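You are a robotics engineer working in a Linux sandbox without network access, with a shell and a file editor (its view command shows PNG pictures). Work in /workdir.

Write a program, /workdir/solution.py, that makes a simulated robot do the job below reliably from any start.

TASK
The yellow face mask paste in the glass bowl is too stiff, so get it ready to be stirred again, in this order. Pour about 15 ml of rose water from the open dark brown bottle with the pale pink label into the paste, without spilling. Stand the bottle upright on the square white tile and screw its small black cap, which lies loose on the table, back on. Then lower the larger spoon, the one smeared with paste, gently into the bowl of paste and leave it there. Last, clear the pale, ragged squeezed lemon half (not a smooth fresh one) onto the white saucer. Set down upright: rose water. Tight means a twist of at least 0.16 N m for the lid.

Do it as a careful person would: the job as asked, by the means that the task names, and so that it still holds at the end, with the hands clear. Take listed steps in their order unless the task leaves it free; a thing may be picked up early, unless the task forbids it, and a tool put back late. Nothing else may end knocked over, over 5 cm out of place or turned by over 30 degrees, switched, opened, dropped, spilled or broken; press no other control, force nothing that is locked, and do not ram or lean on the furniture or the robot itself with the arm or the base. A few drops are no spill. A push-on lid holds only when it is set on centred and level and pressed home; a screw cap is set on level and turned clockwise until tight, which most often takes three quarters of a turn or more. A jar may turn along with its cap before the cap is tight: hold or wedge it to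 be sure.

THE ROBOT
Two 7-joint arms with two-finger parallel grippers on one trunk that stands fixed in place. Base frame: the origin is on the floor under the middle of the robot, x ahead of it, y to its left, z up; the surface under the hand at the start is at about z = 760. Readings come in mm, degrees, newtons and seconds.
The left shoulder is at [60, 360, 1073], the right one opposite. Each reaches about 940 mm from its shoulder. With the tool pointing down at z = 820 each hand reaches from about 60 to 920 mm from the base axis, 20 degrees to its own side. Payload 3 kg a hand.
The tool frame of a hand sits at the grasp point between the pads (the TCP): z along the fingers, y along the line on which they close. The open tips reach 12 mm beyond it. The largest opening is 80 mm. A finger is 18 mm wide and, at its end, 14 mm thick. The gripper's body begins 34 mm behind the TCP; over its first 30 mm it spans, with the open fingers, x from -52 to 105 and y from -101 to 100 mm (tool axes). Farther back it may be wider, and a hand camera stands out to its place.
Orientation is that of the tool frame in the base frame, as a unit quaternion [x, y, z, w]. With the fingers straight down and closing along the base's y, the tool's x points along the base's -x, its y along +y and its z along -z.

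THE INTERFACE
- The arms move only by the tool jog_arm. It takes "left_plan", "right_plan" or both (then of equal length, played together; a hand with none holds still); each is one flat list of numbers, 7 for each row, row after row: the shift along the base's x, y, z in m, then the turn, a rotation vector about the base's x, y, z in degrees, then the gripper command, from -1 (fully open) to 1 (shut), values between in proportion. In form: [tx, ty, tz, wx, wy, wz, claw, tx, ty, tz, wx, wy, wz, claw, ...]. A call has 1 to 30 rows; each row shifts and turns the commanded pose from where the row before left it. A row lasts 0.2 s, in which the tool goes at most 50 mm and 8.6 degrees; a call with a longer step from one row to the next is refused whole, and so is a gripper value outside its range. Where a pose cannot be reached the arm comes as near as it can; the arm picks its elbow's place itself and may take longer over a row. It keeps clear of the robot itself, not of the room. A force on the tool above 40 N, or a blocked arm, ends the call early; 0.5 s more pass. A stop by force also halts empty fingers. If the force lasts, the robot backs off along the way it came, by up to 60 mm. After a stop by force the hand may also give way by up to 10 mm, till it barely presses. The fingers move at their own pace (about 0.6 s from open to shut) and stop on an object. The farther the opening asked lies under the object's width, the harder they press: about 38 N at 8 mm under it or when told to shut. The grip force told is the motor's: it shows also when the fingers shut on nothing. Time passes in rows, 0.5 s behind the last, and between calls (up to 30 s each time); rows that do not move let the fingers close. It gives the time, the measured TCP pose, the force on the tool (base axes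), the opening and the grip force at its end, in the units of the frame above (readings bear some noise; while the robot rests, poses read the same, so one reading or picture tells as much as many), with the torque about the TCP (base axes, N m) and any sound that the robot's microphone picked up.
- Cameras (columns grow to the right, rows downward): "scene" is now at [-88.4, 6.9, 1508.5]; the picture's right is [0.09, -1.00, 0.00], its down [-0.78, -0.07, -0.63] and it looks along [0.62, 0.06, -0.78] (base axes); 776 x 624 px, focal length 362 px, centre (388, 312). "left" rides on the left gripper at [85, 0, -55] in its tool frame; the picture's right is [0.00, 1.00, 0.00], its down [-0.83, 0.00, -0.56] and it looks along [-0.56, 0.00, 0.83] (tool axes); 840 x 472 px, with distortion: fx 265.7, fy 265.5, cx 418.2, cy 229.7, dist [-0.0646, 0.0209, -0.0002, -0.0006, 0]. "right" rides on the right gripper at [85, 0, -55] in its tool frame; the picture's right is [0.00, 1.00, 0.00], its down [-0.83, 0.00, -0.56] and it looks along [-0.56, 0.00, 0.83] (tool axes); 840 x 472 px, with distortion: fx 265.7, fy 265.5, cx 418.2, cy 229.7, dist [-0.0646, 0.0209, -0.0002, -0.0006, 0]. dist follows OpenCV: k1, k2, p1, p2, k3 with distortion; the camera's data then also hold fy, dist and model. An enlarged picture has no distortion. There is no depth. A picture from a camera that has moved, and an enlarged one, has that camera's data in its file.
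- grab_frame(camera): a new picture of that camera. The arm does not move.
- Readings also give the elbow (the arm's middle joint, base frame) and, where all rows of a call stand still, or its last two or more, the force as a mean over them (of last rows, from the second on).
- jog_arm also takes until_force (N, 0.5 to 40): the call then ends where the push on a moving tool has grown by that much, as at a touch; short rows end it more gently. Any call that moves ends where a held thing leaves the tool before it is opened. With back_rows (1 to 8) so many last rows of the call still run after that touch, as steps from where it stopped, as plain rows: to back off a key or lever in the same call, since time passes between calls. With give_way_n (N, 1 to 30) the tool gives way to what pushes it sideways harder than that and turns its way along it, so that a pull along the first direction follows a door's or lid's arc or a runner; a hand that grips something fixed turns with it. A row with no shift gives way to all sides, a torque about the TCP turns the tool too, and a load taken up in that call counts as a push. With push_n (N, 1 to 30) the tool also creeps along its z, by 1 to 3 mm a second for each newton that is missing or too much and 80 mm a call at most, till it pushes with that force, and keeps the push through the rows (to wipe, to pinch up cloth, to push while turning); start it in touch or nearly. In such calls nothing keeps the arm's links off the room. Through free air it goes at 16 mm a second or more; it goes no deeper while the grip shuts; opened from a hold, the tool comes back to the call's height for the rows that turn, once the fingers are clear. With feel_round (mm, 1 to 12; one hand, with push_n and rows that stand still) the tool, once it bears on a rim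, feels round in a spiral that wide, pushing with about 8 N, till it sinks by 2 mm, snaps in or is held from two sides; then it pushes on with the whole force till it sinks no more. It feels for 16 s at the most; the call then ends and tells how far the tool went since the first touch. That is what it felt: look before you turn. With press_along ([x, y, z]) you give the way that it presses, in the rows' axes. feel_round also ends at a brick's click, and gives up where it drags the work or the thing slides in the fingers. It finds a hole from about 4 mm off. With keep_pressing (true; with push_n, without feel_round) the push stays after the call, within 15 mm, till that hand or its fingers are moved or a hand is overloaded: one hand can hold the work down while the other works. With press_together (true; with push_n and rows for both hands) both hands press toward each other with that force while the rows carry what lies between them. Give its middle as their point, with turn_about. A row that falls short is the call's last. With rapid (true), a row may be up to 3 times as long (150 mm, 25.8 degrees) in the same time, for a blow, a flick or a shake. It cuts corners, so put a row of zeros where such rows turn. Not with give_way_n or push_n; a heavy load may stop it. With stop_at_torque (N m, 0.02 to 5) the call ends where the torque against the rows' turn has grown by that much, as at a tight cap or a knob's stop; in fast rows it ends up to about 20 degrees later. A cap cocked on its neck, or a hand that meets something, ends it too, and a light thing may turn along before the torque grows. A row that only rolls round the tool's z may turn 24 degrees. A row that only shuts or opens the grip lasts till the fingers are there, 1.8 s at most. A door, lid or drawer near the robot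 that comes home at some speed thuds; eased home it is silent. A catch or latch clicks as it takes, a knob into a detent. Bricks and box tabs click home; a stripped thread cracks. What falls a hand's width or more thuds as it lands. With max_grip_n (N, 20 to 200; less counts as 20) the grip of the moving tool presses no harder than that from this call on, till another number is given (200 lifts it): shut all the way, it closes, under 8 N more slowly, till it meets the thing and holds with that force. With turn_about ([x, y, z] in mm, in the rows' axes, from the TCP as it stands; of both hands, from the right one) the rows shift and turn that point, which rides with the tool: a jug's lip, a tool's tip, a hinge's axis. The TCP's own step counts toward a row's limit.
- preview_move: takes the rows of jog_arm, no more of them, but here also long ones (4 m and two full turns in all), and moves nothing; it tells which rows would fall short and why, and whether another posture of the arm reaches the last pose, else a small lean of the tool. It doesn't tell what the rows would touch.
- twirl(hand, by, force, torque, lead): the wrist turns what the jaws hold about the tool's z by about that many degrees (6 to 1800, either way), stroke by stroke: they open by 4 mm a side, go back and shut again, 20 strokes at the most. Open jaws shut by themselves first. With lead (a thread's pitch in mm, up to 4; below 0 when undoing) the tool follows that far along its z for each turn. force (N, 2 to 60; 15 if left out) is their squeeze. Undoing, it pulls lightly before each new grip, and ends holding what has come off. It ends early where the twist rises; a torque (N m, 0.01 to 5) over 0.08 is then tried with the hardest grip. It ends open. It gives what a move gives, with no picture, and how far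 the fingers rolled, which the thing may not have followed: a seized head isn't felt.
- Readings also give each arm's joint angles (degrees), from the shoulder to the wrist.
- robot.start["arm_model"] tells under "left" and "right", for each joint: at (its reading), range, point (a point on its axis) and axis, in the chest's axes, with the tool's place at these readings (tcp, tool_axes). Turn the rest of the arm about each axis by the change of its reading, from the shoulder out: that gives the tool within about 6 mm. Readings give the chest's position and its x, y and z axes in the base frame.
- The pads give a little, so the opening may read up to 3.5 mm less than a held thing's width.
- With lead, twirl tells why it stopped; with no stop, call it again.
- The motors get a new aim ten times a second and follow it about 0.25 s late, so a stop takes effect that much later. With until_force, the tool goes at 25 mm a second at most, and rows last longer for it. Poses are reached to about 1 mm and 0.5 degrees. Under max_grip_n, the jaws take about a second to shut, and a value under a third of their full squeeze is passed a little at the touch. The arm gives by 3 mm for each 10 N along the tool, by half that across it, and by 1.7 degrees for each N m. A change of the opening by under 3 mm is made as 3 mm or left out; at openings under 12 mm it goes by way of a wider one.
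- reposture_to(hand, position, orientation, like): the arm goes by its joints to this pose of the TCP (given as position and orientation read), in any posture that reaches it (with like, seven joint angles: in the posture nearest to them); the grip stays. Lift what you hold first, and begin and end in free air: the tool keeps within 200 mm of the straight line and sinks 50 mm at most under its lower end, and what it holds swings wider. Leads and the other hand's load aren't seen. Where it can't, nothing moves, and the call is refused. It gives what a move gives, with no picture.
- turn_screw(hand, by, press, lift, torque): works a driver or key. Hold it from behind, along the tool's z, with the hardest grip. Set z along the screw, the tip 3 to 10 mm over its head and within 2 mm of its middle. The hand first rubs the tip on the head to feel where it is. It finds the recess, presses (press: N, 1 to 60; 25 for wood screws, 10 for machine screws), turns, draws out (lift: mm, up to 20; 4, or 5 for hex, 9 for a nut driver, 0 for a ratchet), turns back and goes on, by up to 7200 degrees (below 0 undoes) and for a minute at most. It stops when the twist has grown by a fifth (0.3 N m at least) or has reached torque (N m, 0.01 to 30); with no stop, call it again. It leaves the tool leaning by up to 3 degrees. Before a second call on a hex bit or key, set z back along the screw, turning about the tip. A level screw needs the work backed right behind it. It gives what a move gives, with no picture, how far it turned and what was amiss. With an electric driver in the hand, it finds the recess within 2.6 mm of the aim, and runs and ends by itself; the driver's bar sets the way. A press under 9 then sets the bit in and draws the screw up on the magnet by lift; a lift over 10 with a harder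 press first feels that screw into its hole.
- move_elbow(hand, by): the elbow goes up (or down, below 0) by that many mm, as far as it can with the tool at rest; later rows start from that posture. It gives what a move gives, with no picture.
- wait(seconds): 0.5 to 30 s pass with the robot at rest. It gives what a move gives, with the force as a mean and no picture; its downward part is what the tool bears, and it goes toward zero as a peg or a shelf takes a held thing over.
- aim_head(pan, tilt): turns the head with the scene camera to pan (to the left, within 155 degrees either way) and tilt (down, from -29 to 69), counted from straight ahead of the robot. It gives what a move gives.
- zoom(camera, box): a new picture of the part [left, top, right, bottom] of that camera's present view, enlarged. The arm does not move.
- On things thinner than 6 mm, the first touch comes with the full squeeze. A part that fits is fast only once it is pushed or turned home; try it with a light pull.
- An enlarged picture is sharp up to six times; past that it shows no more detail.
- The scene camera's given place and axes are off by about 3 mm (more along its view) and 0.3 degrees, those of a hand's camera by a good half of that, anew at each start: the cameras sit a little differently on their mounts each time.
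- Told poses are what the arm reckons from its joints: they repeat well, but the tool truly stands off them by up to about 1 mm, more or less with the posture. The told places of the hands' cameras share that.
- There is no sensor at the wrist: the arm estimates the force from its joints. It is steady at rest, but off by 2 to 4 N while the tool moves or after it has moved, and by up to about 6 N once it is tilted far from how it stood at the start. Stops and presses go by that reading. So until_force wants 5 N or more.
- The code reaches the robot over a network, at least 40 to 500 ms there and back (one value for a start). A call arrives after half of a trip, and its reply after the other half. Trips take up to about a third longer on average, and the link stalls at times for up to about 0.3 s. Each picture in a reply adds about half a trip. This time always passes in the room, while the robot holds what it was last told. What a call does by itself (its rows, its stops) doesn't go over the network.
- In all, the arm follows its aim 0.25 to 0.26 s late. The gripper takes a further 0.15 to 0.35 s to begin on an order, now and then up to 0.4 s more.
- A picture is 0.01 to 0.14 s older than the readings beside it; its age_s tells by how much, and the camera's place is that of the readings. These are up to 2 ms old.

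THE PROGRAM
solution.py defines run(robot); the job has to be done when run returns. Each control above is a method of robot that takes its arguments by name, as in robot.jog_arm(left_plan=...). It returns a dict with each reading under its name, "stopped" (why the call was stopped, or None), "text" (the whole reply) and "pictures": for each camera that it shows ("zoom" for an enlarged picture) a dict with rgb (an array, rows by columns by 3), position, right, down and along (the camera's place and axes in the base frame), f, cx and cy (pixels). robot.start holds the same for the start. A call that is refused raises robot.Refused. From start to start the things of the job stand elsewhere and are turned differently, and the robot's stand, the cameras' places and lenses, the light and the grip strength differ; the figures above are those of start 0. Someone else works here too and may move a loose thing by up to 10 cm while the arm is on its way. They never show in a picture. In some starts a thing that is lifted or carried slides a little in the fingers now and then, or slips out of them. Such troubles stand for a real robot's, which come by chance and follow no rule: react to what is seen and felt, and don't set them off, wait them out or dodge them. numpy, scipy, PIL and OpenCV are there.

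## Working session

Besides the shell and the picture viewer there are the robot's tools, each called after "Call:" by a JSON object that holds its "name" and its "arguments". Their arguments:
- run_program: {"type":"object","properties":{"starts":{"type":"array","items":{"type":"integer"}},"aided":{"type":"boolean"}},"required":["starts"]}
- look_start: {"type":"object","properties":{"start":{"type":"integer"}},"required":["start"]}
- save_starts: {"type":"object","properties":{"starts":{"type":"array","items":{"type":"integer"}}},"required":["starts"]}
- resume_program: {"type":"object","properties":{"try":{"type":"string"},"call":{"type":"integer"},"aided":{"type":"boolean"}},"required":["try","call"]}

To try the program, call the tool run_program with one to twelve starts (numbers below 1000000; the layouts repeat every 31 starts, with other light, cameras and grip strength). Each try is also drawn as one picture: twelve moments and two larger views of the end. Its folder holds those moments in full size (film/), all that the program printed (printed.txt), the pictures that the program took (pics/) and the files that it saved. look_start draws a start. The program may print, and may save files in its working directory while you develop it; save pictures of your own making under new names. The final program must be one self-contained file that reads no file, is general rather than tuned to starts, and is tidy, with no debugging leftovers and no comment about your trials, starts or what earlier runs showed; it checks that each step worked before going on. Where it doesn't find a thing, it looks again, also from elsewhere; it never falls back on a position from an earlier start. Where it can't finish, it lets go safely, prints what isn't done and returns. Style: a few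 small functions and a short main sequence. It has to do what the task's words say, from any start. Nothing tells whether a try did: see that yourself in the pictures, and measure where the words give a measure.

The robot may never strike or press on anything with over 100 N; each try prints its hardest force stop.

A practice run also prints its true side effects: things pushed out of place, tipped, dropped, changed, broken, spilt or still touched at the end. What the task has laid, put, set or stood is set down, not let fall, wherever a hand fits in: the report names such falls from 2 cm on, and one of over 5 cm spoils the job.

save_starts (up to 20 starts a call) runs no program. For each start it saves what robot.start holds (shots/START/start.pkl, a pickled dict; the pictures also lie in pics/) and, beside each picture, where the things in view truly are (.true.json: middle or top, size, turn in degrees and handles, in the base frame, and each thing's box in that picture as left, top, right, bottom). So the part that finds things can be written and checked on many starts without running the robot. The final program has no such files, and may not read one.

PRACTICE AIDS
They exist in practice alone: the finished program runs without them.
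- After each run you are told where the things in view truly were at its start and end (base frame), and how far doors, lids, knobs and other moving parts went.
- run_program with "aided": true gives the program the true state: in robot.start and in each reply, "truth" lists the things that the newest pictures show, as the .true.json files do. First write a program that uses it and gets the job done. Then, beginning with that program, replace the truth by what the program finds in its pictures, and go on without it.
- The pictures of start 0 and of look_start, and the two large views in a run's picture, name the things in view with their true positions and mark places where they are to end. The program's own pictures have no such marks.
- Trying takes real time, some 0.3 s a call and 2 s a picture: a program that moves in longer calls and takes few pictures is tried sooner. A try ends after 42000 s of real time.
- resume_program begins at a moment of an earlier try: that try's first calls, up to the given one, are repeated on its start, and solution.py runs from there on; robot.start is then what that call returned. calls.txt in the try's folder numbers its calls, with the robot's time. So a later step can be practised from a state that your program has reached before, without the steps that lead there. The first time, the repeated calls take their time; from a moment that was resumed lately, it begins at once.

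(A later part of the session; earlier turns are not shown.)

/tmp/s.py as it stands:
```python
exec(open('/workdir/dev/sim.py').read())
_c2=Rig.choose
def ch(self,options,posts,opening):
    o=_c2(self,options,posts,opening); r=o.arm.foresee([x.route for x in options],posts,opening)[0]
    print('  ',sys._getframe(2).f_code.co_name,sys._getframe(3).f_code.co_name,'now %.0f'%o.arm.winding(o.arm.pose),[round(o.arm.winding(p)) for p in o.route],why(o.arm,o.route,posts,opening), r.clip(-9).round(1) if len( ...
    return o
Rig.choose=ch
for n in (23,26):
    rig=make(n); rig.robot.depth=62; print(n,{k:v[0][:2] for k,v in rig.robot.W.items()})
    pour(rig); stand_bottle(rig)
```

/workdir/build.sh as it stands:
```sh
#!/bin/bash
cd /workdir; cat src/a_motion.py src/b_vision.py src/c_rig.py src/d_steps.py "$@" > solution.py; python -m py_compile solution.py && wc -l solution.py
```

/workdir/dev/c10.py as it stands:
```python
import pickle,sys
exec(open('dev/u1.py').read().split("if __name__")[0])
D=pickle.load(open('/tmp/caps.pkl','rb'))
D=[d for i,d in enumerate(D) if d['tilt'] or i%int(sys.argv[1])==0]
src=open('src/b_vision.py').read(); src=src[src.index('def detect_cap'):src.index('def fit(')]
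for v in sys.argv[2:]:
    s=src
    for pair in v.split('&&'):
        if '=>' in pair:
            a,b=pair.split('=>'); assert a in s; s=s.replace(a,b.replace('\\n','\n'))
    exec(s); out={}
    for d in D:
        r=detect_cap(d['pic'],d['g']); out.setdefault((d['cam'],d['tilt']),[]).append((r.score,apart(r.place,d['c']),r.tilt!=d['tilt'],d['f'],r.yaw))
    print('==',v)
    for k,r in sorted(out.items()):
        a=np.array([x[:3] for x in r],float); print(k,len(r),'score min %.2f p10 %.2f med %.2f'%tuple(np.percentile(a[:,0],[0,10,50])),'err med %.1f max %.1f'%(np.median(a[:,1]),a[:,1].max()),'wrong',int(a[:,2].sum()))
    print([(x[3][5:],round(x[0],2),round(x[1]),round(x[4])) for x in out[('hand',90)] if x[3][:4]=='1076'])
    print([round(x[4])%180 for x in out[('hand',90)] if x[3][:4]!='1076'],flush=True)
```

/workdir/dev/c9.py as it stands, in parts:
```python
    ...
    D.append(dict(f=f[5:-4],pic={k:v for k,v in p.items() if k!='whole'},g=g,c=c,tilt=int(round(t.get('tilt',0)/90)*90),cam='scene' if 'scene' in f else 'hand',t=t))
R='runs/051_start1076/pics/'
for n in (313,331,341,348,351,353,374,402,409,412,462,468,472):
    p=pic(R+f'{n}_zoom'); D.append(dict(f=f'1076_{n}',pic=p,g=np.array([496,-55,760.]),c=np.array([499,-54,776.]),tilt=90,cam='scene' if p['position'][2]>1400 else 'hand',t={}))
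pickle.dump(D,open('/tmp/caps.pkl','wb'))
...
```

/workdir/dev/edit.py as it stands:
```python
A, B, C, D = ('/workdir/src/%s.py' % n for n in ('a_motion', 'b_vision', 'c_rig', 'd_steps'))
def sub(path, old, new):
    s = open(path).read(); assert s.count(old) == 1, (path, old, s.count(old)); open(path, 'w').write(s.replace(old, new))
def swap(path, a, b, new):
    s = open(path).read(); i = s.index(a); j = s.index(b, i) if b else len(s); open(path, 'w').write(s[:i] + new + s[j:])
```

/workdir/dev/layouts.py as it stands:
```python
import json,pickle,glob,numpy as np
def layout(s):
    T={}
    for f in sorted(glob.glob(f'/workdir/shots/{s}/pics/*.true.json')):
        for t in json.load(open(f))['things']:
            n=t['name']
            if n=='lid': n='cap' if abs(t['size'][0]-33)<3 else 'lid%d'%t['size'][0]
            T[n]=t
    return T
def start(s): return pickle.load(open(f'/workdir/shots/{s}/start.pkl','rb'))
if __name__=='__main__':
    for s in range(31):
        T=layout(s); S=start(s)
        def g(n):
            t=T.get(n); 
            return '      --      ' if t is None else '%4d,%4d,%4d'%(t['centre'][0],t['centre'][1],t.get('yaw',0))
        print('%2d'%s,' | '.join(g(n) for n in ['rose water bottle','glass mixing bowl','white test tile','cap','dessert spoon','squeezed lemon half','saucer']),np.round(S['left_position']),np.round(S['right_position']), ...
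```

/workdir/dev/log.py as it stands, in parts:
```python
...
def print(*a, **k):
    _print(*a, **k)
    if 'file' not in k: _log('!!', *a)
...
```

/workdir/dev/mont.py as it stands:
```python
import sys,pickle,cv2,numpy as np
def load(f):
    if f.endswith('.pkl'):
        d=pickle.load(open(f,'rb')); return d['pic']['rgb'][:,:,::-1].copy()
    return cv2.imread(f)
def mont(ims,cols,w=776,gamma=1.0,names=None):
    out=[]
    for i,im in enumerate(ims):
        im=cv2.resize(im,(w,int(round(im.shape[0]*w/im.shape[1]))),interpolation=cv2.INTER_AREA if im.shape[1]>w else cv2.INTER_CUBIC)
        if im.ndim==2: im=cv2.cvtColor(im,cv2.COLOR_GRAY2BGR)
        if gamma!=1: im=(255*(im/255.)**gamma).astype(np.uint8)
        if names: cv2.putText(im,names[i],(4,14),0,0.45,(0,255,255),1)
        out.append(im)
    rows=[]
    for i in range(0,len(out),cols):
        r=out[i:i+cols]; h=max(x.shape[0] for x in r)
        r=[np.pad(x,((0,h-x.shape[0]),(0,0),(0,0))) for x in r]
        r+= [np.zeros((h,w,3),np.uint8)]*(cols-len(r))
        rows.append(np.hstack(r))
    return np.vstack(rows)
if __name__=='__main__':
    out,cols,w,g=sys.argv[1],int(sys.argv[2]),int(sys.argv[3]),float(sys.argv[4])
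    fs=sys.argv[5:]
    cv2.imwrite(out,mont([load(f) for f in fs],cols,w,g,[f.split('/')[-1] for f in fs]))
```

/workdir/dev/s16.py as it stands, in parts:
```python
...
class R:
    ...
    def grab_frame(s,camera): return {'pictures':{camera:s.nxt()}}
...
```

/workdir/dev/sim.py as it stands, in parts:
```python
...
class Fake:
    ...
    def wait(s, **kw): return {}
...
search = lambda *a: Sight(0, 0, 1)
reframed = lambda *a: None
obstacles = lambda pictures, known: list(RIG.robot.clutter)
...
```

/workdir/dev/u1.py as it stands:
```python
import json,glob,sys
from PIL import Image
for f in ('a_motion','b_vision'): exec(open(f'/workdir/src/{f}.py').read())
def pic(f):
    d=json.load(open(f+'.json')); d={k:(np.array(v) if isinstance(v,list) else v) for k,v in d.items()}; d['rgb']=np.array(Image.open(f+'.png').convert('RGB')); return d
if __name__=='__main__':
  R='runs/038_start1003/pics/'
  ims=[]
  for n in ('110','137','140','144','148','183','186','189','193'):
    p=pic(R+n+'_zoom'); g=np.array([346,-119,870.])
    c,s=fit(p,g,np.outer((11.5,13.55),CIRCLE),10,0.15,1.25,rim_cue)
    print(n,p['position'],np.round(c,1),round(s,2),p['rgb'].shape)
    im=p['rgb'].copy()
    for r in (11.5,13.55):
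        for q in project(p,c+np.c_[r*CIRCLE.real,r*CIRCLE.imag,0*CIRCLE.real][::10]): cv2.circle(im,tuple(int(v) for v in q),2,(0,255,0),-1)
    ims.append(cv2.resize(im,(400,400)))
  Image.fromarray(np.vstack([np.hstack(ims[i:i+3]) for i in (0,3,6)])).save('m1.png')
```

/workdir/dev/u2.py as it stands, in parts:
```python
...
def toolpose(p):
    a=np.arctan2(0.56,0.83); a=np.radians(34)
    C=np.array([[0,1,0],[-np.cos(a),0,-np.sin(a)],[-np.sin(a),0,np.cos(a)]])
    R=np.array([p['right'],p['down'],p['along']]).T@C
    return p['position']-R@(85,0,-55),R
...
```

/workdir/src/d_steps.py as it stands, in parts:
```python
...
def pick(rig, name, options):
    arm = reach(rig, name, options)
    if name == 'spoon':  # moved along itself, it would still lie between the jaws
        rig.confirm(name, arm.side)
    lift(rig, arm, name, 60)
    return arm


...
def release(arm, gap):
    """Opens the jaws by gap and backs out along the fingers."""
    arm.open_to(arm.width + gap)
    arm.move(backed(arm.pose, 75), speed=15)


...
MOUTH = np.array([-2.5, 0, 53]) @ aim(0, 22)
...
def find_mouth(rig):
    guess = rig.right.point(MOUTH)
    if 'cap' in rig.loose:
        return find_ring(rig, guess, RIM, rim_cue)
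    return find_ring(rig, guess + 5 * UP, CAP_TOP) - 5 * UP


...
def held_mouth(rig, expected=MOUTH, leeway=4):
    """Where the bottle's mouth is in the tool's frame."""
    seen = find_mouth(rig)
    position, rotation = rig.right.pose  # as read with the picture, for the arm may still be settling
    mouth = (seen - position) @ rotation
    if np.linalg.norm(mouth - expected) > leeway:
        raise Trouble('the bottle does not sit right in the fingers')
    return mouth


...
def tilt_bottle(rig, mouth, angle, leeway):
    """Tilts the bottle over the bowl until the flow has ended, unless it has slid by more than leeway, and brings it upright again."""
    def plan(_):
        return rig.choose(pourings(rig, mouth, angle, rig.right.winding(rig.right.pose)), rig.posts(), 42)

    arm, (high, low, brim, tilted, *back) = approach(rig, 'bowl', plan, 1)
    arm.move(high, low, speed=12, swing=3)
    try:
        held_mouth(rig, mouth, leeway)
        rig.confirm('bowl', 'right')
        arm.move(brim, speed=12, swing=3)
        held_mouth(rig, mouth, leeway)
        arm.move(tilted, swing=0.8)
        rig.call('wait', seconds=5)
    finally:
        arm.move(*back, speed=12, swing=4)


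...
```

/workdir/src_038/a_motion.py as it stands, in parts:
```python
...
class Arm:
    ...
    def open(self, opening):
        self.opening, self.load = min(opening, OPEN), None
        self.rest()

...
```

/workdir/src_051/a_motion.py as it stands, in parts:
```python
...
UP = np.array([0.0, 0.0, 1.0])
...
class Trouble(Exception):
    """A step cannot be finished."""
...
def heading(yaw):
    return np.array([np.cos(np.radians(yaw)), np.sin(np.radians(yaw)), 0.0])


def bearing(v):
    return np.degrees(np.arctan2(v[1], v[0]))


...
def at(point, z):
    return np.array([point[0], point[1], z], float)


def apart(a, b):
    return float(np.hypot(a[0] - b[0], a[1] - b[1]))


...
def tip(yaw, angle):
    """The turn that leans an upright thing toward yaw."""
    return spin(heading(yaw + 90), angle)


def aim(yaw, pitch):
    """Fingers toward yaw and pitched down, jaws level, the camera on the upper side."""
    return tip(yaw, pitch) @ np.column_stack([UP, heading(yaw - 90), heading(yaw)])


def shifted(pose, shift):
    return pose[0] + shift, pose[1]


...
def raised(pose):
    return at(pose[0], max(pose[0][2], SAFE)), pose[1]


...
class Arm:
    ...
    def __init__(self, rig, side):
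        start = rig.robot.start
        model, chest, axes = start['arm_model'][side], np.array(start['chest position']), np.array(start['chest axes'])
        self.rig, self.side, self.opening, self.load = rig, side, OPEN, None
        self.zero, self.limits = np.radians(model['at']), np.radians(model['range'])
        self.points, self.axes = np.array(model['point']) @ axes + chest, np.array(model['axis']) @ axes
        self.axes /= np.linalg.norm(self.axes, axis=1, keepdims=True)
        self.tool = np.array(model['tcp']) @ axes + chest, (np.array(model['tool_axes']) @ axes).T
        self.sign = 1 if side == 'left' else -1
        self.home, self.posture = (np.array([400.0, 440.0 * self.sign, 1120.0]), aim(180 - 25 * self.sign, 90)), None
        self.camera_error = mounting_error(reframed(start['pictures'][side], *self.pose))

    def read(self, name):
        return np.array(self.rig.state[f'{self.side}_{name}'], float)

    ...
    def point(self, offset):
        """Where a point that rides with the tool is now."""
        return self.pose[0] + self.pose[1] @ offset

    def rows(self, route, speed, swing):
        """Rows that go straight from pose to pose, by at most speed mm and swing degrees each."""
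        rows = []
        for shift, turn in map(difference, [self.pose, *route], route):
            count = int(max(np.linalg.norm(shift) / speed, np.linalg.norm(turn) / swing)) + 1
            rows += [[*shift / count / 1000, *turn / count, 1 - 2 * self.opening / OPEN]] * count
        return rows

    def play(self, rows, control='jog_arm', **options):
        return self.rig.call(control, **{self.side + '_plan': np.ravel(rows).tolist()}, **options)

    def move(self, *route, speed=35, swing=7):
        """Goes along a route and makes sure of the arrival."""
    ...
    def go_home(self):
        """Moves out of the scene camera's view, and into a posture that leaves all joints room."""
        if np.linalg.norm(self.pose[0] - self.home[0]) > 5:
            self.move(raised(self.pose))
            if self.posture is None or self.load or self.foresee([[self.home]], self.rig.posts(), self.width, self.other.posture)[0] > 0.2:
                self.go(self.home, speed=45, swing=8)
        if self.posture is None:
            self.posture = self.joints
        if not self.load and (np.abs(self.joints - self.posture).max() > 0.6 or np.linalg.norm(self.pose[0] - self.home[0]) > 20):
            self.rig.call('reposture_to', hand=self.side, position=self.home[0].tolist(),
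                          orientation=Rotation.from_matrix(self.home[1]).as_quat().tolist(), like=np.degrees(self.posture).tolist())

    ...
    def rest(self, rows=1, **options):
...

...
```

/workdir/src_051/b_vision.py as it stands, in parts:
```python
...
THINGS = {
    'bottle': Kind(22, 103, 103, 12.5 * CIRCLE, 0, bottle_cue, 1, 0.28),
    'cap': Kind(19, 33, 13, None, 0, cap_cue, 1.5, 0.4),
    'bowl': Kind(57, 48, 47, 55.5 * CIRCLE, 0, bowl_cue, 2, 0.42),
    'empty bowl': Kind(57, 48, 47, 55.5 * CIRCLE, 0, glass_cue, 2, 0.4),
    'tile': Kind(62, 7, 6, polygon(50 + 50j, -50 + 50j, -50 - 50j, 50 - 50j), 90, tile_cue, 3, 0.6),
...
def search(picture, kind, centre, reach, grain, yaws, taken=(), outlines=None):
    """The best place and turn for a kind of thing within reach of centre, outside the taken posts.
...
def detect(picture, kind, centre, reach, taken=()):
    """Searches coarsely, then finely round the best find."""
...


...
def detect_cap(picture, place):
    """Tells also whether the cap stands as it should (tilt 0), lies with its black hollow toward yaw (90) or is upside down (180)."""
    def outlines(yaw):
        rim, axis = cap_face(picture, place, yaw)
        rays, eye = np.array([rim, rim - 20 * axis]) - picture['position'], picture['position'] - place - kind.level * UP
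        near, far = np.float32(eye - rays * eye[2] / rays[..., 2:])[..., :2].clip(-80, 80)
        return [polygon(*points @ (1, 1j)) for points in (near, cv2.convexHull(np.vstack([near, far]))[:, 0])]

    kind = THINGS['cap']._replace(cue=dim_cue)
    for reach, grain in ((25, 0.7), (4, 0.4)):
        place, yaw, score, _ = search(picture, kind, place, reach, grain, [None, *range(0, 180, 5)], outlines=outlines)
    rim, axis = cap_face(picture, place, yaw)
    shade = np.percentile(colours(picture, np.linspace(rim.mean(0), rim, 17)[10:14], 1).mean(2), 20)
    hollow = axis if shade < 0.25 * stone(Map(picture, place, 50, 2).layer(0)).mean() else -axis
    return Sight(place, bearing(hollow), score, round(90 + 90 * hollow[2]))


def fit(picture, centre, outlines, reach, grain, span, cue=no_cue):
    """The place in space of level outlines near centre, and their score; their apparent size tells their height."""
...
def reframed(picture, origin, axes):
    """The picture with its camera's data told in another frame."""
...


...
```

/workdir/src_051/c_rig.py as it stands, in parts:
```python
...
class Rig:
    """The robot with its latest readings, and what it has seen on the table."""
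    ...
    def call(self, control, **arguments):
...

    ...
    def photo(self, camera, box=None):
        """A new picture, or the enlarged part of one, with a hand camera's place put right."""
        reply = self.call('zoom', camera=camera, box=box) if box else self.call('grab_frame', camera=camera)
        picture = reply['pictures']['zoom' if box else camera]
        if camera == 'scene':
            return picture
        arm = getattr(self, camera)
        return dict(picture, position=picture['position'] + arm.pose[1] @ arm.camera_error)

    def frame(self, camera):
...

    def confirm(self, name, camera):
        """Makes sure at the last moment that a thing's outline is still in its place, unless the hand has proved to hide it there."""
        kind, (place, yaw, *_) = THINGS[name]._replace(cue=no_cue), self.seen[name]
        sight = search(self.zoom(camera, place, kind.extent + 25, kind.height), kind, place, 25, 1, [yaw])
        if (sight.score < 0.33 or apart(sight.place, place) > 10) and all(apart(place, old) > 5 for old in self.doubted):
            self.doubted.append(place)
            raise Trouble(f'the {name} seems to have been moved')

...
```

```bash
cd /workdir && cat > /tmp/e.py <<'E'
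exec(open('dev/edit.py').read())
sub(B,"""    kind = THINGS['cap']._replace(cue=dim_cue)
    for reach, grain in ((25, 0.7), (4, 0.4)):
        place, yaw, score, _ = search(picture, kind, place, reach, grain, [None, *range(0, 180, 5)], outlines=outlines)
""","""    kind, yaws = THINGS['cap']._replace(cue=dim_cue), [None, *range(0, 180, 5)]
    rough = search(picture, kind, place, 25, 0.85, yaws, outlines=outlines)
    fine = search(picture, kind, rough.place, 4, 0.4, yaws, outlines=outlines)
    place, yaw, score, _ = fine if fine.score > rough.score else rough  # at the fine grain, the ribs may drown the outline
""")
sub(A,"np.abs(self.joints - self.posture).max() > 0.6","np.abs(self.joints - self.posture).max() > 0.15")
E
python /tmp/e.py; cat > dev/c11.py <<'E'
exec(open('dev/u1.py').read().split("if __name__")[0])
new=detect_cap
s=open('src_051/b_vision.py').read(); exec(s[s.index('def detect_cap'):s.index('def fit(')]); old=detect_cap
R='runs/051_start1076/pics/'
for n,gs in ((352,[(430,-55),(430,20),(440,-130),(500,30),(500,-140)]),(231,[]),(260,[(500,-150),(560,0),(760,100),(420,-100)]),(348,[(500,10),(500,-120)]),(341,[(500,10),(500,-120)])):
    p=pic(R+f'{n}_zoom')
    print(n,[(round(old(p,at(g,760)).score,2),round(new(p,at(g,760)).score,2)) for g in gs])
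E
python dev/c11.py & python dev/c10.py 4 base; wait; grep -n "stop" runs/051_start1074/calls.txt | head; ls runs/051_start1074/pics | grep png | grep -v zoom | head -70 | tr '\n' ' '; awk '{printf "%s:%s@%d ", $1, substr($4,1,2),$2}' runs/051_start1074/calls.txt | cut -c1-2600 | sed 's/[0-9]*:\(gr\|zo\)@[0-9]* /./g'
```

```text
352 [(0.16, 0.17), (0.14, 0.15), (0.14, 0.15), (0.23, 0.24), (0.33, 0.32)]
231 []
260 [(0.19, 0.19), (0.27, 0.26), (0.2, 0.2), (0.11, 0.11)]
348 [(0.14, 0.16), (0.11, 0.11)]
341 [(0.15, 0.19), (0.14, 0.12)]
== base
('hand', 0) 32 score min 0.46 p10 0.49 med 0.58 err med 1.0 max 2.8 wrong 0
('hand', 90) 25 score min 0.46 p10 0.50 med 0.65 err med 1.1 max 5.6 wrong 0
('hand', 180) 12 score min 0.61 p10 0.63 med 0.68 err med 2.5 max 4.1 wrong 0
('scene', 0) 42 score min 0.64 p10 0.71 med 0.77 err med 5.3 max 7.9 wrong 0
('scene', 90) 15 score min 0.49 p10 0.51 med 0.70 err med 8.0 max 23.1 wrong 5
('scene', 180) 6 score min 0.83 p10 0.83 med 0.86 err med 1.9 max 2.3 wrong 0
[('341', 0.61, 1, 170), ('348', 0.68, 5, 170), ('351', 0.49, 6, -10), ('353', 0.49, 5, -10), ('402', 0.66, 0, 170), ('409', 0.67, 5, 170), ('412', 0.46, 5, -10), ('462', 0.64, 0, 170), ('468', 0.62, 5, 170), ('472', 0.51, 5, -10)]
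[110, 110, 110, 170, 170, 170, 170, 175, 50, 55, 55, 0, 0, 5, 5]
000_left.png 000_right.png 000_scene.png 007_scene.png 023_left.png 024_right.png 030_right.png 033_right.png 037_right.png 042_right.png 047_right.png 051_right.png 054_right.png 058_right.png 064_right.png 067_right.png 094_scene.png 114_right.png 117_right.png 120_right.png 125_right.png 130_right.png 152_scene.png 170_right.png 173_right.png 177_right.png 181_right.png 186_right.png 190_right.png 193_right.png 196_right.png 202_right.png 205_right.png 209_right.png 216_right.png 223_right.png 226_right.png 230_right.png 253_scene.png 270_right.png 274_right.png 277_right.png 281_right.png 286_right.png 289_right.png 292_right.png 296_right.png 301_right.png 304_right.png 308_right.png 315_right.png 322_right.png 328_right.png 333_right.png 339_scene.png 354_right.png 357_right.png 360_right.png 364_right.png 369_left.png 373_left.png 382_right.png 387_right.png 391_right.png 429_right.png 440_scene.png 457_right.png 461_right.png 467_right.png 474_right.png 1:jo@3 2:jo@6 3:jo@6 4:jo@9 5:ai@10 ...............21:pr@39 22:jo@46 23:jo@48 ..26:jo@50 ..29:jo@53 ..32:jo@55 33:wa@60 ...37:jo@63 38:jo@64 ..41:jo@67 ..44:jo@70 ..47:wa@76 ...51:pr@79 52:jo@83 ..55:jo@85 ...59:jo@91 60:jo@92 61:jo@95 62:jo@100 63:jo@102 64:jo@103 65:jo@104 66:jo@105 67:jo@106 68:jo@106 69:jo@107 70:jo@109 71:jo@110 72:jo@111 73:jo@111 74:jo@112 75:jo@119 76:jo@120 77:ai@121 .............91:pr@148 92:jo@154 93:jo@156 ..96:jo@158 ..99:jo@161 ..102:jo@163 103:wa@168 ...107:jo@171 108:jo@172 ..111:jo@174 112:jo@175 113:jo@176 114:jo@178 115:jo@179 116:jo@180 117:jo@181 118:jo@182 119:jo@183 120:jo@183 121:jo@185 122:jo@186 123:jo@187 124:jo@187 125:jo@189 126:jo@195 127:jo@196 128:ai@197 .............142:pr@222 143:jo@229 144:jo@231 ..147:jo@233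 ..150:jo@235 ..153:jo@238 154:wa@242 ...158:jo@245 159:jo@246 ..162:jo@249 ..165:jo@251 ..168:wa@257 ...172:pr@260 173:jo@264 ..176:jo@267 ...180:jo@270 ..183:jo@274 184:wa@280 185:jo@285 186:wa@289 ....191:pr@294 192:jo@297 ..195:jo@300 ...199:jo@304 ..202:jo@310 203:jo@311 204:jo@314 205:jo@319 206:jo@321 207:jo@323 208:jo@324 209:jo@324 210:jo@325 211:jo@326 212:jo@327 213:jo@329 214:jo@329 215:jo@330 216:jo@331 217:jo@332 218:jo@339 219:jo@341 220:ai@342 .............234:pr@369 235:jo@377 236:jo@379 ..239:jo@381 ..242:jo@384 ..245:jo@386 246:wa@391 ...250:jo@394 251:jo@395 .2
```

```bash
cd /workdir && P=runs/051_start1074/pics; python dev/mont.py m1.png 4 420 0.7 $P/008_*.png $P/037_*.png $P/064_*.png $P/067_*.png $P/095_*.png $P/120_*.png $P/125_*.png $P/130_*.png $P/153_*.png $P/177_*.png $P/230_*.png $P/254_*.png; cat dev/u15.py; python dev/u15.py 051_start1074 2>&1 | head -40
```

```text
exec(open('dev/u2.py').read().split("if __name__=='__main__':\n  D")[0])
for run in sorted(sum((glob.glob('runs/%s*'%a) for a in sys.argv[1:]),[])):
    s=pic(run+'/pics/000_right'); e=mounting_error(reframed(s,*toolpose(s))); o=[]; last=None; print('\n'+run)
    for f in sorted(glob.glob(run+'/pics/*.png')):
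        cam=f[:-4].split('_')[-1]; first=last=='right' and cam=='zoom'; last=cam
        if cam=='right': w=pic(f[:-4])
        if not first: continue
        p=pic(f[:-4]); moved=p['position']-w['position']; pos,R=toolpose(p); p['position']=p['position']+R@e
        A=R@aim(0,22).T; tilt=np.degrees(np.arccos(min(A[2,2],1))); g=pos+R@MOUTH
        u=project(p,g); h,ww=p['rgb'].shape[:2]
        if tilt<2 and 867<g[2]<873: break
        if abs(u[0]-ww/2)>110 or abs(u[1]-h/2)>110 or (tilt<2 and g[2]<900): continue
        c,sc=fit(reframed(p,g,A),np.zeros(3),np.outer((11.5,13.55),CIRCLE),10,0.15,1.25,rim_cue)
        sc>0.2 and print(' %s t%.0f %.1f,%.1f,%.1f/%.1f;'%(f[-12:-9],tilt,*c,sc),end='')

runs/051_start1074
 055 t1 0.9,-0.1,1.8/0.9; 059 t1 0.9,-0.1,1.8/0.9; 068 t58 2.4,-0.1,1.7/1.0; 194 t0 -0.6,-0.3,0.8/0.9; 197 t0 -0.6,-0.3,0.8/0.9; 206 t58 -0.7,-0.2,0.7/1.0; 210 t74 -0.6,-0.3,0.7/1.0; 217 t1 -0.7,-0.2,0.6/0.8; 227 t58 -0.7,-0.2,0.7/0.8; 231 t75 -0.7,-0.2,0.6/0.8; 293 t1 -0.8,-0.2,0.5/0.7; 297 t1 -0.8,-0.2,0.5/0.7; 305 t58 -0.8,-0.2,0.5/0.8; 309 t75 -0.8,-0.2,0.5/0.8; 316 t0 -0.8,-0.1,0.5/0.8;
```

View /workdir/m1.png

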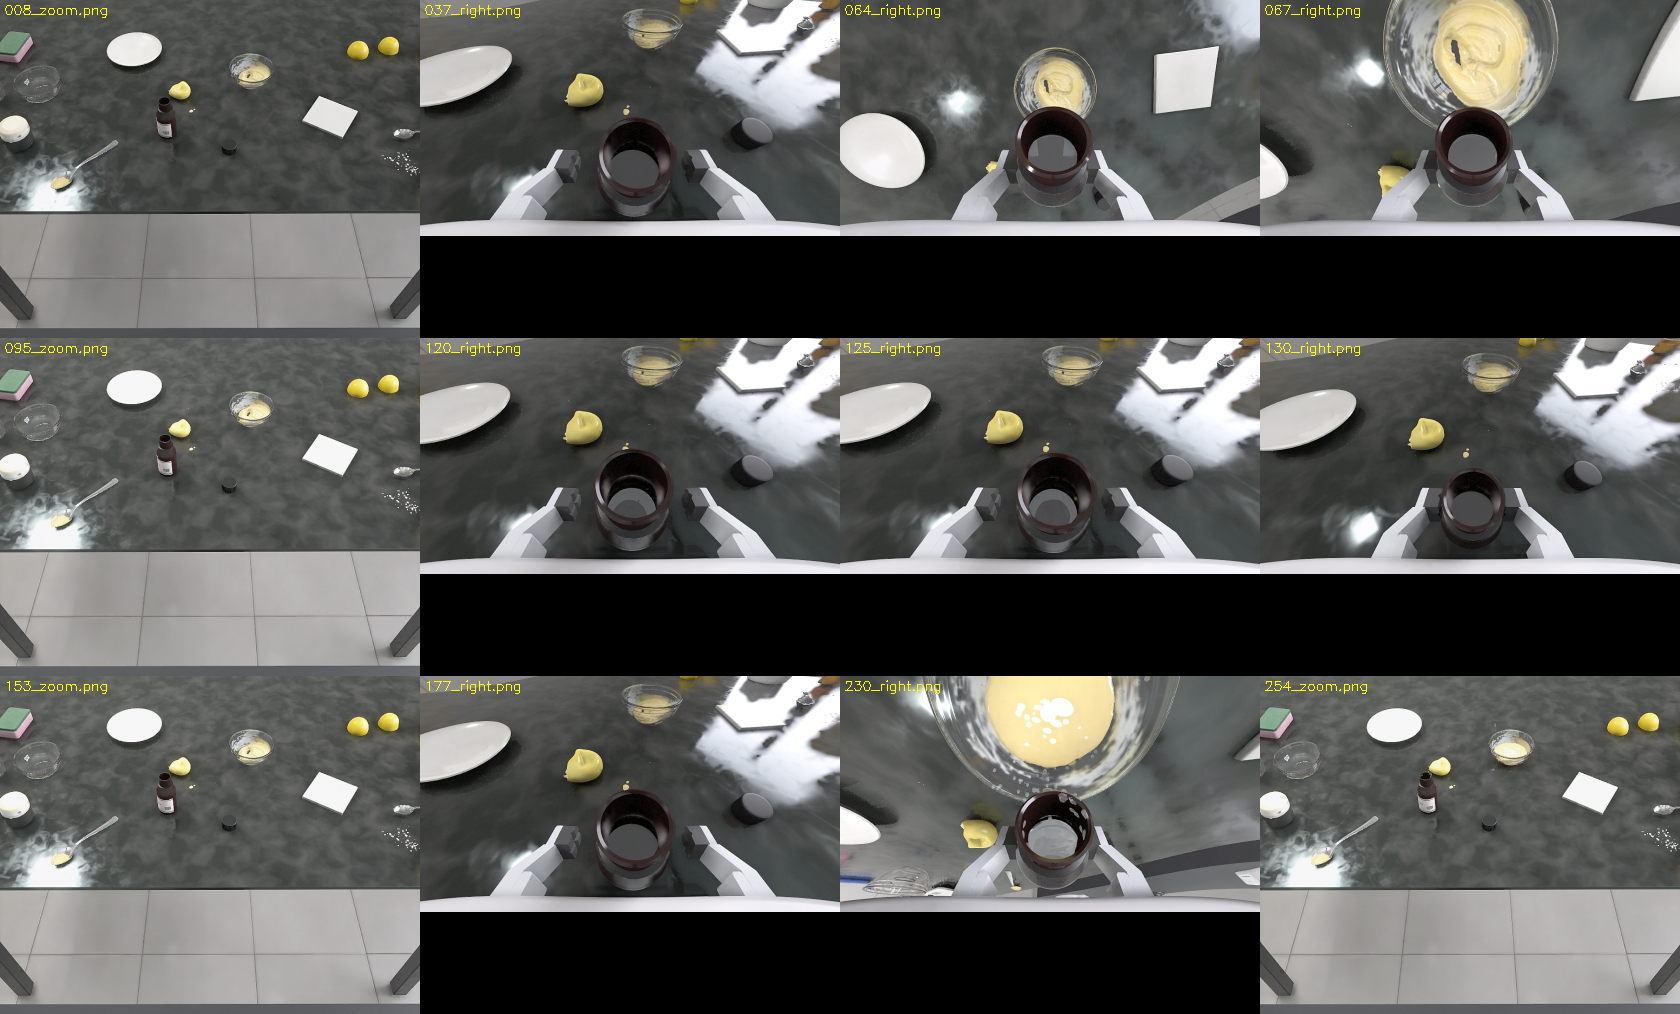

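```bash
cd /workdir && cat > dev/x11.py <<'E'


def run(robot):
    global mounting_error
    np.set_printoptions(precision=2, suppress=True)
    mounting_error = lambda picture: np.zeros(3)
    for side in ('left', 'right'):
        robot.start['pictures'].update(robot.grab_frame(camera=side)['pictures'])
    robot.start.update({k: v for k, v in robot.wait(seconds=0.5).items() if k != 'pictures'})
    rig = Rig(robot); arm = rig.right; arm.opening = 0
    cam = reframed(rig.photo('right'), *arm.pose)
    pose = shifted(arm.pose, -14 * UP)
    arm.rest(); print('before', arm.pose[0], arm.read('wrist_force'))
    for _ in range(2):
        r = arm.play(arm.rows([shifted(pose, -3 * UP)], 3, 2)[:30], until_force=5)
        print(r['stopped'], arm.pose[0] - pose[0], arm.read('wrist_force'))
    release(arm, 24); arm.move(raised(arm.pose), shifted(raised(arm.pose), 60 * UP))
    base = arm.pose; yaw = bearing(base[1][:, 2])
    for a, s in ((40, 0), (58, -30), (75, -55), (40, 0), (58, -30), (75, -55)):
        arm.move((base[0] + s * UP, tip(yaw, a) @ base[1]), speed=12, swing=3)
        p0 = arm.point(MOUTH); out = []
        for _ in range(2):
            p = rig.photo('right'); R = np.array([p[k] for k in ('right', 'down', 'along')]).T @ np.array([cam[k] for k in ('right', 'down', 'along')])
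            out.append(p['position'] + R @ (MOUTH - cam['position']) - p0)
            rig.call('wait', seconds=0.5); out.append(arm.point(MOUTH) - p0)
        print(a, *out)
E
./build.sh dev/x11.py
```

```text
1380 solution.py
```

Call:
{"name": "resume_program", "arguments": {"try": "051_start1074", "call": 108}}

```text
start 1074: the program ran to its end; ended at 210 s after 40 calls; force stops 0; side effects: none; picture: runs/054_start1074/film.png
truly, at the start (base frame, mm): rose water bottle middle [591.0, 100.0, 811.0], turned 167.0 degrees; glass mixing bowl middle [771.0, -102.0, 784.0], turned 32.0 degrees; white test tile middle [640.0, -284.0, 763.0], turned -33.0 degrees; dessert spoon middle [498.0, 272.0, 767.0], turned 140.0 degrees; squeezed lemon half middle [718.0, 76.0, 775.0]; saucer middle [889.0, 210.0, 770.0], turned -26.0 degrees; lid middle [540.0, -40.0, 770.0], turned 90.0 degrees; dial middle [565.0, 435.0, 808.0], turned to 0.0 degrees (shut 0.0, open 355.0); lid middle [455.0, -505.0, 841.0], turned 110.0 degrees; kitchen timer middle [565.0, 435.0, 777.0], turned 70.0 degrees; teaspoon middle [585.0, -485.0, 767.0], turned 98.0 degrees; cornflour tub middle [455.0, -505.0, 801.0], turned 110.0 degrees
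truly, at the end (base frame, mm): rose water bottle middle [592.0, 100.0, 811.0], turned 178.0 degrees; glass mixing bowl middle [771.0, -102.0, 784.0], turned 32.0 degrees; white test tile middle [640.0, -284.0, 763.0], turned -33.0 degrees; dessert spoon middle [498.0, 272.0, 767.0], turned 140.0 degrees; squeezed lemon half middle [718.0, 76.0, 775.0]; saucer middle [889.0, 210.0, 770.0], turned -26.0 degrees; lid middle [540.0, -40.0, 770.0], turned 90.0 degrees; dial middle [565.0, 435.0, 808.0], turned to 0.0 degrees (shut 0.0, open 355.0); kitchen timer middle [565.0, 435.0, 777.0], turned 70.0 degrees; empty glass bowl middle [725.0, 425.0, 784.0], turned 90.0 degrees; kitchen scale middle [515.0, 585.0, 769.0], turned 90.0 degrees; lid middle [715.0, 550.0, 842.0], turned 90.0 degrees; kitchen scale tare button middle [601.0, 640.0, 779.0], slid to -0.0 (shut 0.0, open 2.0)
truly, parts that move: dial turns from 0 (shut) to 355 (open) degrees: 0 at the start, 0 to 0 on the way, 0 at the end; kitchen scale tare button slides from 0 (shut) to 2 (open) mm: -0 at the start, -0 to -0 on the way, -0 at the end
before [594.9  97.9 823.4] [-1.4  1.5 -1.9]
stopped in row 2 (right hand): the force on the tool changed by as much as was asked; the commanded pose now lies on the row's line, as far along as the tool got [ 0.1  0.  14. ] [-1.3  1.5 -1.4]
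stopped in row 2 (right hand): the force on the tool changed by as much as was asked; the commanded pose now lies on the row's line, as far along as the tool got [ 0.1  0.1 14. ] [-1.2  1.5 -1.2]
40 [-0.16 -0.18 -0.01] [-0.4 -0.1 -0.1] [-0.55  0.01 -0.12] [-0.4 -0.1 -0.1]
58 [ 0.12 -0.2   0.11] [ 0.4 -0.4 -0.2] [ 0.12 -0.41  0.11] [ 0.4 -0.4 -0.1]
75 [ 0.29 -0.71 -0.1 ] [ 0.37 -0.49  0.1 ] [ 0.32 -0.81  0.07] [ 0.37 -0.49  0.1 ]
40 [-0.35  0.49  0.36] [-0.33  0.37 -0.26] [-0.48  0.51  0.17] [-0.23  0.27 -0.16]
58 [ 0.18 -0.36  0.39] [ 0.25 -0.38  0.18] [ 0.21 -0.47  0.56] [ 0.25 -0.38  0.18]
75 [-0.27 -0.25 -0.15] [-0.4  0.3  0.2] [-0.36 -0.25  0.03] [-0.4  0.3  0.2]
```

```bash
cd /workdir && cat > /tmp/e.py <<'E'
exec(open('dev/edit.py').read())
sub(A,"""        self.camera_error = mounting_error(reframed(start['pictures'][side], *self.pose))
""","""        self.camera = reframed(start['pictures'][side], *self.pose)
        self.camera['position'] += mounting_error(self.camera)
""")
sub(A,"""    def rows(self, route, speed, swing):""","""    def placed(self, picture):
        \"\"\"A picture of this hand's camera, placed by the tool's reading, whose noise thus drops out for what rides with the tool.\"\"\"
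        axes = {key: self.pose[1] @ self.camera[key] for key in ('right', 'down', 'along')}
        return dict(picture, position=self.point(self.camera['position']), **axes)

    def rows(self, route, speed, swing):""")
sub(C,"""        \"\"\"A new picture, or the enlarged part of one, with a hand camera's place put right.\"\"\"""","""        \"\"\"A new picture, or the enlarged part of one.\"\"\"""")
sub(C,"""        if camera == 'scene':
            return picture
        arm = getattr(self, camera)
        return dict(picture, position=picture['position'] + arm.pose[1] @ arm.camera_error)
""","""        return picture if camera == 'scene' else getattr(self, camera).placed(picture)
""")
sub(D,"""    seen = find_mouth(rig)
    position, rotation = rig.right.pose  # as read with the picture, for the arm may still be settling
    mouth = (seen - position) @ rotation
""","""    position, rotation = rig.right.pose
    mouth = (find_mouth(rig) - position) @ rotation
""")
E
python /tmp/e.py; sed -i 's/^reframed = lambda \*a: None/reframed = lambda *a: {"position": 0}/' dev/sim.py; cat > dev/u16.py <<'E'
# bowl confirm scores at the low pose
exec(open('dev/u2.py').read().split("if __name__=='__main__':\n  D")[0])
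for run in sorted(sum((glob.glob('runs/%s*'%a) for a in sys.argv[1:]),[])):
    s=pic(run+'/pics/000_right'); e=mounting_error(reframed(s,*toolpose(s))); print('\n'+run,end=' ')
    fs=sorted(glob.glob(run+'/pics/*.png')); place=None
    for i,f in enumerate(fs):
        if not f.endswith('right.png'): continue
        d=json.load(open(f[:-4]+'.json')); d={k:np.array(d[k]) for k in ('position','right','down','along')}
        pos,R=toolpose(d); A=R@aim(0,22).T; tilt=np.degrees(np.arccos(min(A[2,2],1)))
        if abs(tilt-45)<1 and abs(pos[2]-910)<2:
            w=pic(f[:-4]); p=dict(pic(fs[i+1][:-4]),whole=w); p['position']=p['position']+R@e
            b=detect(p,THINGS['bowl'],at(pos+60*heading(bearing(R[:,2])),760),25)
            if b.score<0.3: break
            place=b.place
        elif abs(tilt-58)<1 and place is not None and fs[i+2].endswith('zoom.png'):
            p=pic(fs[i+2][:-4]); p['position']=p['position']+R@e
            c=search(p,THINGS['bowl']._replace(cue=no_cue),place,25,1,[0]); print('%.2f>%.2f/%.0f'%(b.score,c.score,apart(c.place,place)),end=' ')
E
python dev/u16.py 051 > /tmp/o1 & python dev/u16.py 049; wait; cat /tmp/o1
```

```text
runs/049_start1062 
runs/049_start1063 
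runs/049_start1064 
runs/049_start1065 
runs/049_start1066 
runs/049_start1067 
runs/049_start1068 
runs/049_start1069 
runs/049_start1070 
runs/049_start1071 
runs/049_start1072 
runs/049_start1088 
runs/051_start1073 0.68>0.43/4 0.73>0.44/4 
runs/051_start1074 0.49>0.32/2 0.56>0.33/5 0.51>0.31/6 0.56>0.31/3 
runs/051_start1075 0.73>0.46/3 0.62>0.44/4 
runs/051_start1076 0.67>0.33/5 0.56>0.34/5 
runs/051_start1077 0.56>0.42/3 0.52>0.44/2 0.63>0.46/2 
runs/051_start1078 0.74>0.44/4 0.69>0.47/3 
runs/051_start1079 0.68>0.33/4 0.68>0.39/3 
runs/051_start1080 0.66>0.45/5 0.66>0.40/5 
runs/051_start1081 0.61>0.39/4 0.61>0.42/5 
runs/051_start1082 0.53>0.40/5 0.59>0.36/3 
runs/051_start1094 0.59>0.43/3 0.60>0.45/1 
runs/051_start1098 0.64>0.36/5 0.63>0.39/5 
```

```bash
cd /workdir && cat >> dev/u16.py <<'E'
            neg=[]
            for r in (18,30,45,70,100):
                for a in range(0,360,60):
                    q=place+r*heading(a); c=search(p,THINGS['bowl']._replace(cue=no_cue),q,25,1,[0]); neg.append(c.score*(apart(c.place,q)<=10))
            print('neg %.2f;'%max(neg),end=' ')
E
python dev/u16.py 051_start107[3-8] > /tmp/o1 & python dev/u16.py 051_start10[89] 051_start1079; wait; cat /tmp/o1
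```

```text
runs/051_start1079 0.68>0.33/4 neg 0.00; 0.68>0.39/3 neg 0.00; 
runs/051_start1080 0.66>0.45/5 neg 0.12; 0.66>0.40/5 neg 0.00; 
runs/051_start1081 0.61>0.39/4 neg 0.09; 0.61>0.42/5 neg 0.16; 
runs/051_start1082 0.53>0.40/5 neg 0.04; 0.59>0.36/3 neg 0.10; 
runs/051_start1094 0.59>0.43/3 neg 0.00; 0.60>0.45/1 neg 0.00; 
runs/051_start1098 0.64>0.36/5 neg 0.03; 0.63>0.39/5 neg 0.00; 
runs/051_start1073 0.68>0.43/4 neg 0.17; 0.73>0.44/4 neg 0.11; 
runs/051_start1074 0.49>0.32/2 neg 0.13; 0.56>0.33/5 neg 0.00; 0.51>0.31/6 neg 0.00; 0.56>0.31/3 neg 0.00; 
runs/051_start1075 0.73>0.46/3 neg 0.13; 0.62>0.44/4 neg 0.12; 
runs/051_start1076 0.67>0.33/5 neg 0.00; 0.56>0.34/5 neg 0.00; 
runs/051_start1077 0.56>0.42/3 neg 0.00; 0.52>0.44/2 neg 0.08; 0.63>0.46/2 neg 0.00; 
runs/051_start1078 0.74>0.44/4 neg 0.00; 0.69>0.47/3 neg 0.00; 
```

```bash
cd /workdir && cat > /tmp/e.py <<'E'
exec(open('dev/edit.py').read())
sub(C,"def confirm(self, name, camera):","def confirm(self, name, camera, least):")
sub(C,"(sight.score < 0.33 or","(sight.score < least or")
sub(D,"rig.confirm(name, arm.side)","rig.confirm(name, arm.side, least=0.33)")
sub(D,"rig.confirm('bowl', 'right')","rig.confirm('bowl', 'right', least=0.24)")
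E
python /tmp/e.py; cat > dev/x12.py <<'E'


import sys as _sys
np.set_printoptions(precision=1, suppress=True)
_call, _held, _depth, _stroke, _ring = Rig.call, held_mouth, water_depth, stroke, find_ring
def _c(self, control, **a):
    r = _call(self, control, **a)
    if r.get('stopped') and 'as much as was asked' not in r['stopped']:
        f, names = _sys._getframe(1), []
        while f and len(names) < 5: names.append(f.f_code.co_name); f = f.f_back
        print('\nSTOP', r['t'], names, r['stopped'][:150], r['left_wrist_force'], r['right_wrist_force'])
    return r
Rig.call = _c
def held_mouth(rig, expected=MOUTH, leeway=4):
    m = _held(rig, expected, 99); d = np.linalg.norm(m - expected); print('m%.1f/%.1f' % (d, leeway), end=' ')
    if d > leeway: raise Trouble('the bottle does not sit right in the fingers')
    return m
def water_depth(rig):
    d = _depth(rig); print('d%.1f' % d, end=' '); return d
def stroke(*a):
    t = _stroke(*a); print('t%.2f' % t, end=' '); return t
E
./build.sh dev/x12.py
```

```text
1377 solution.py
```

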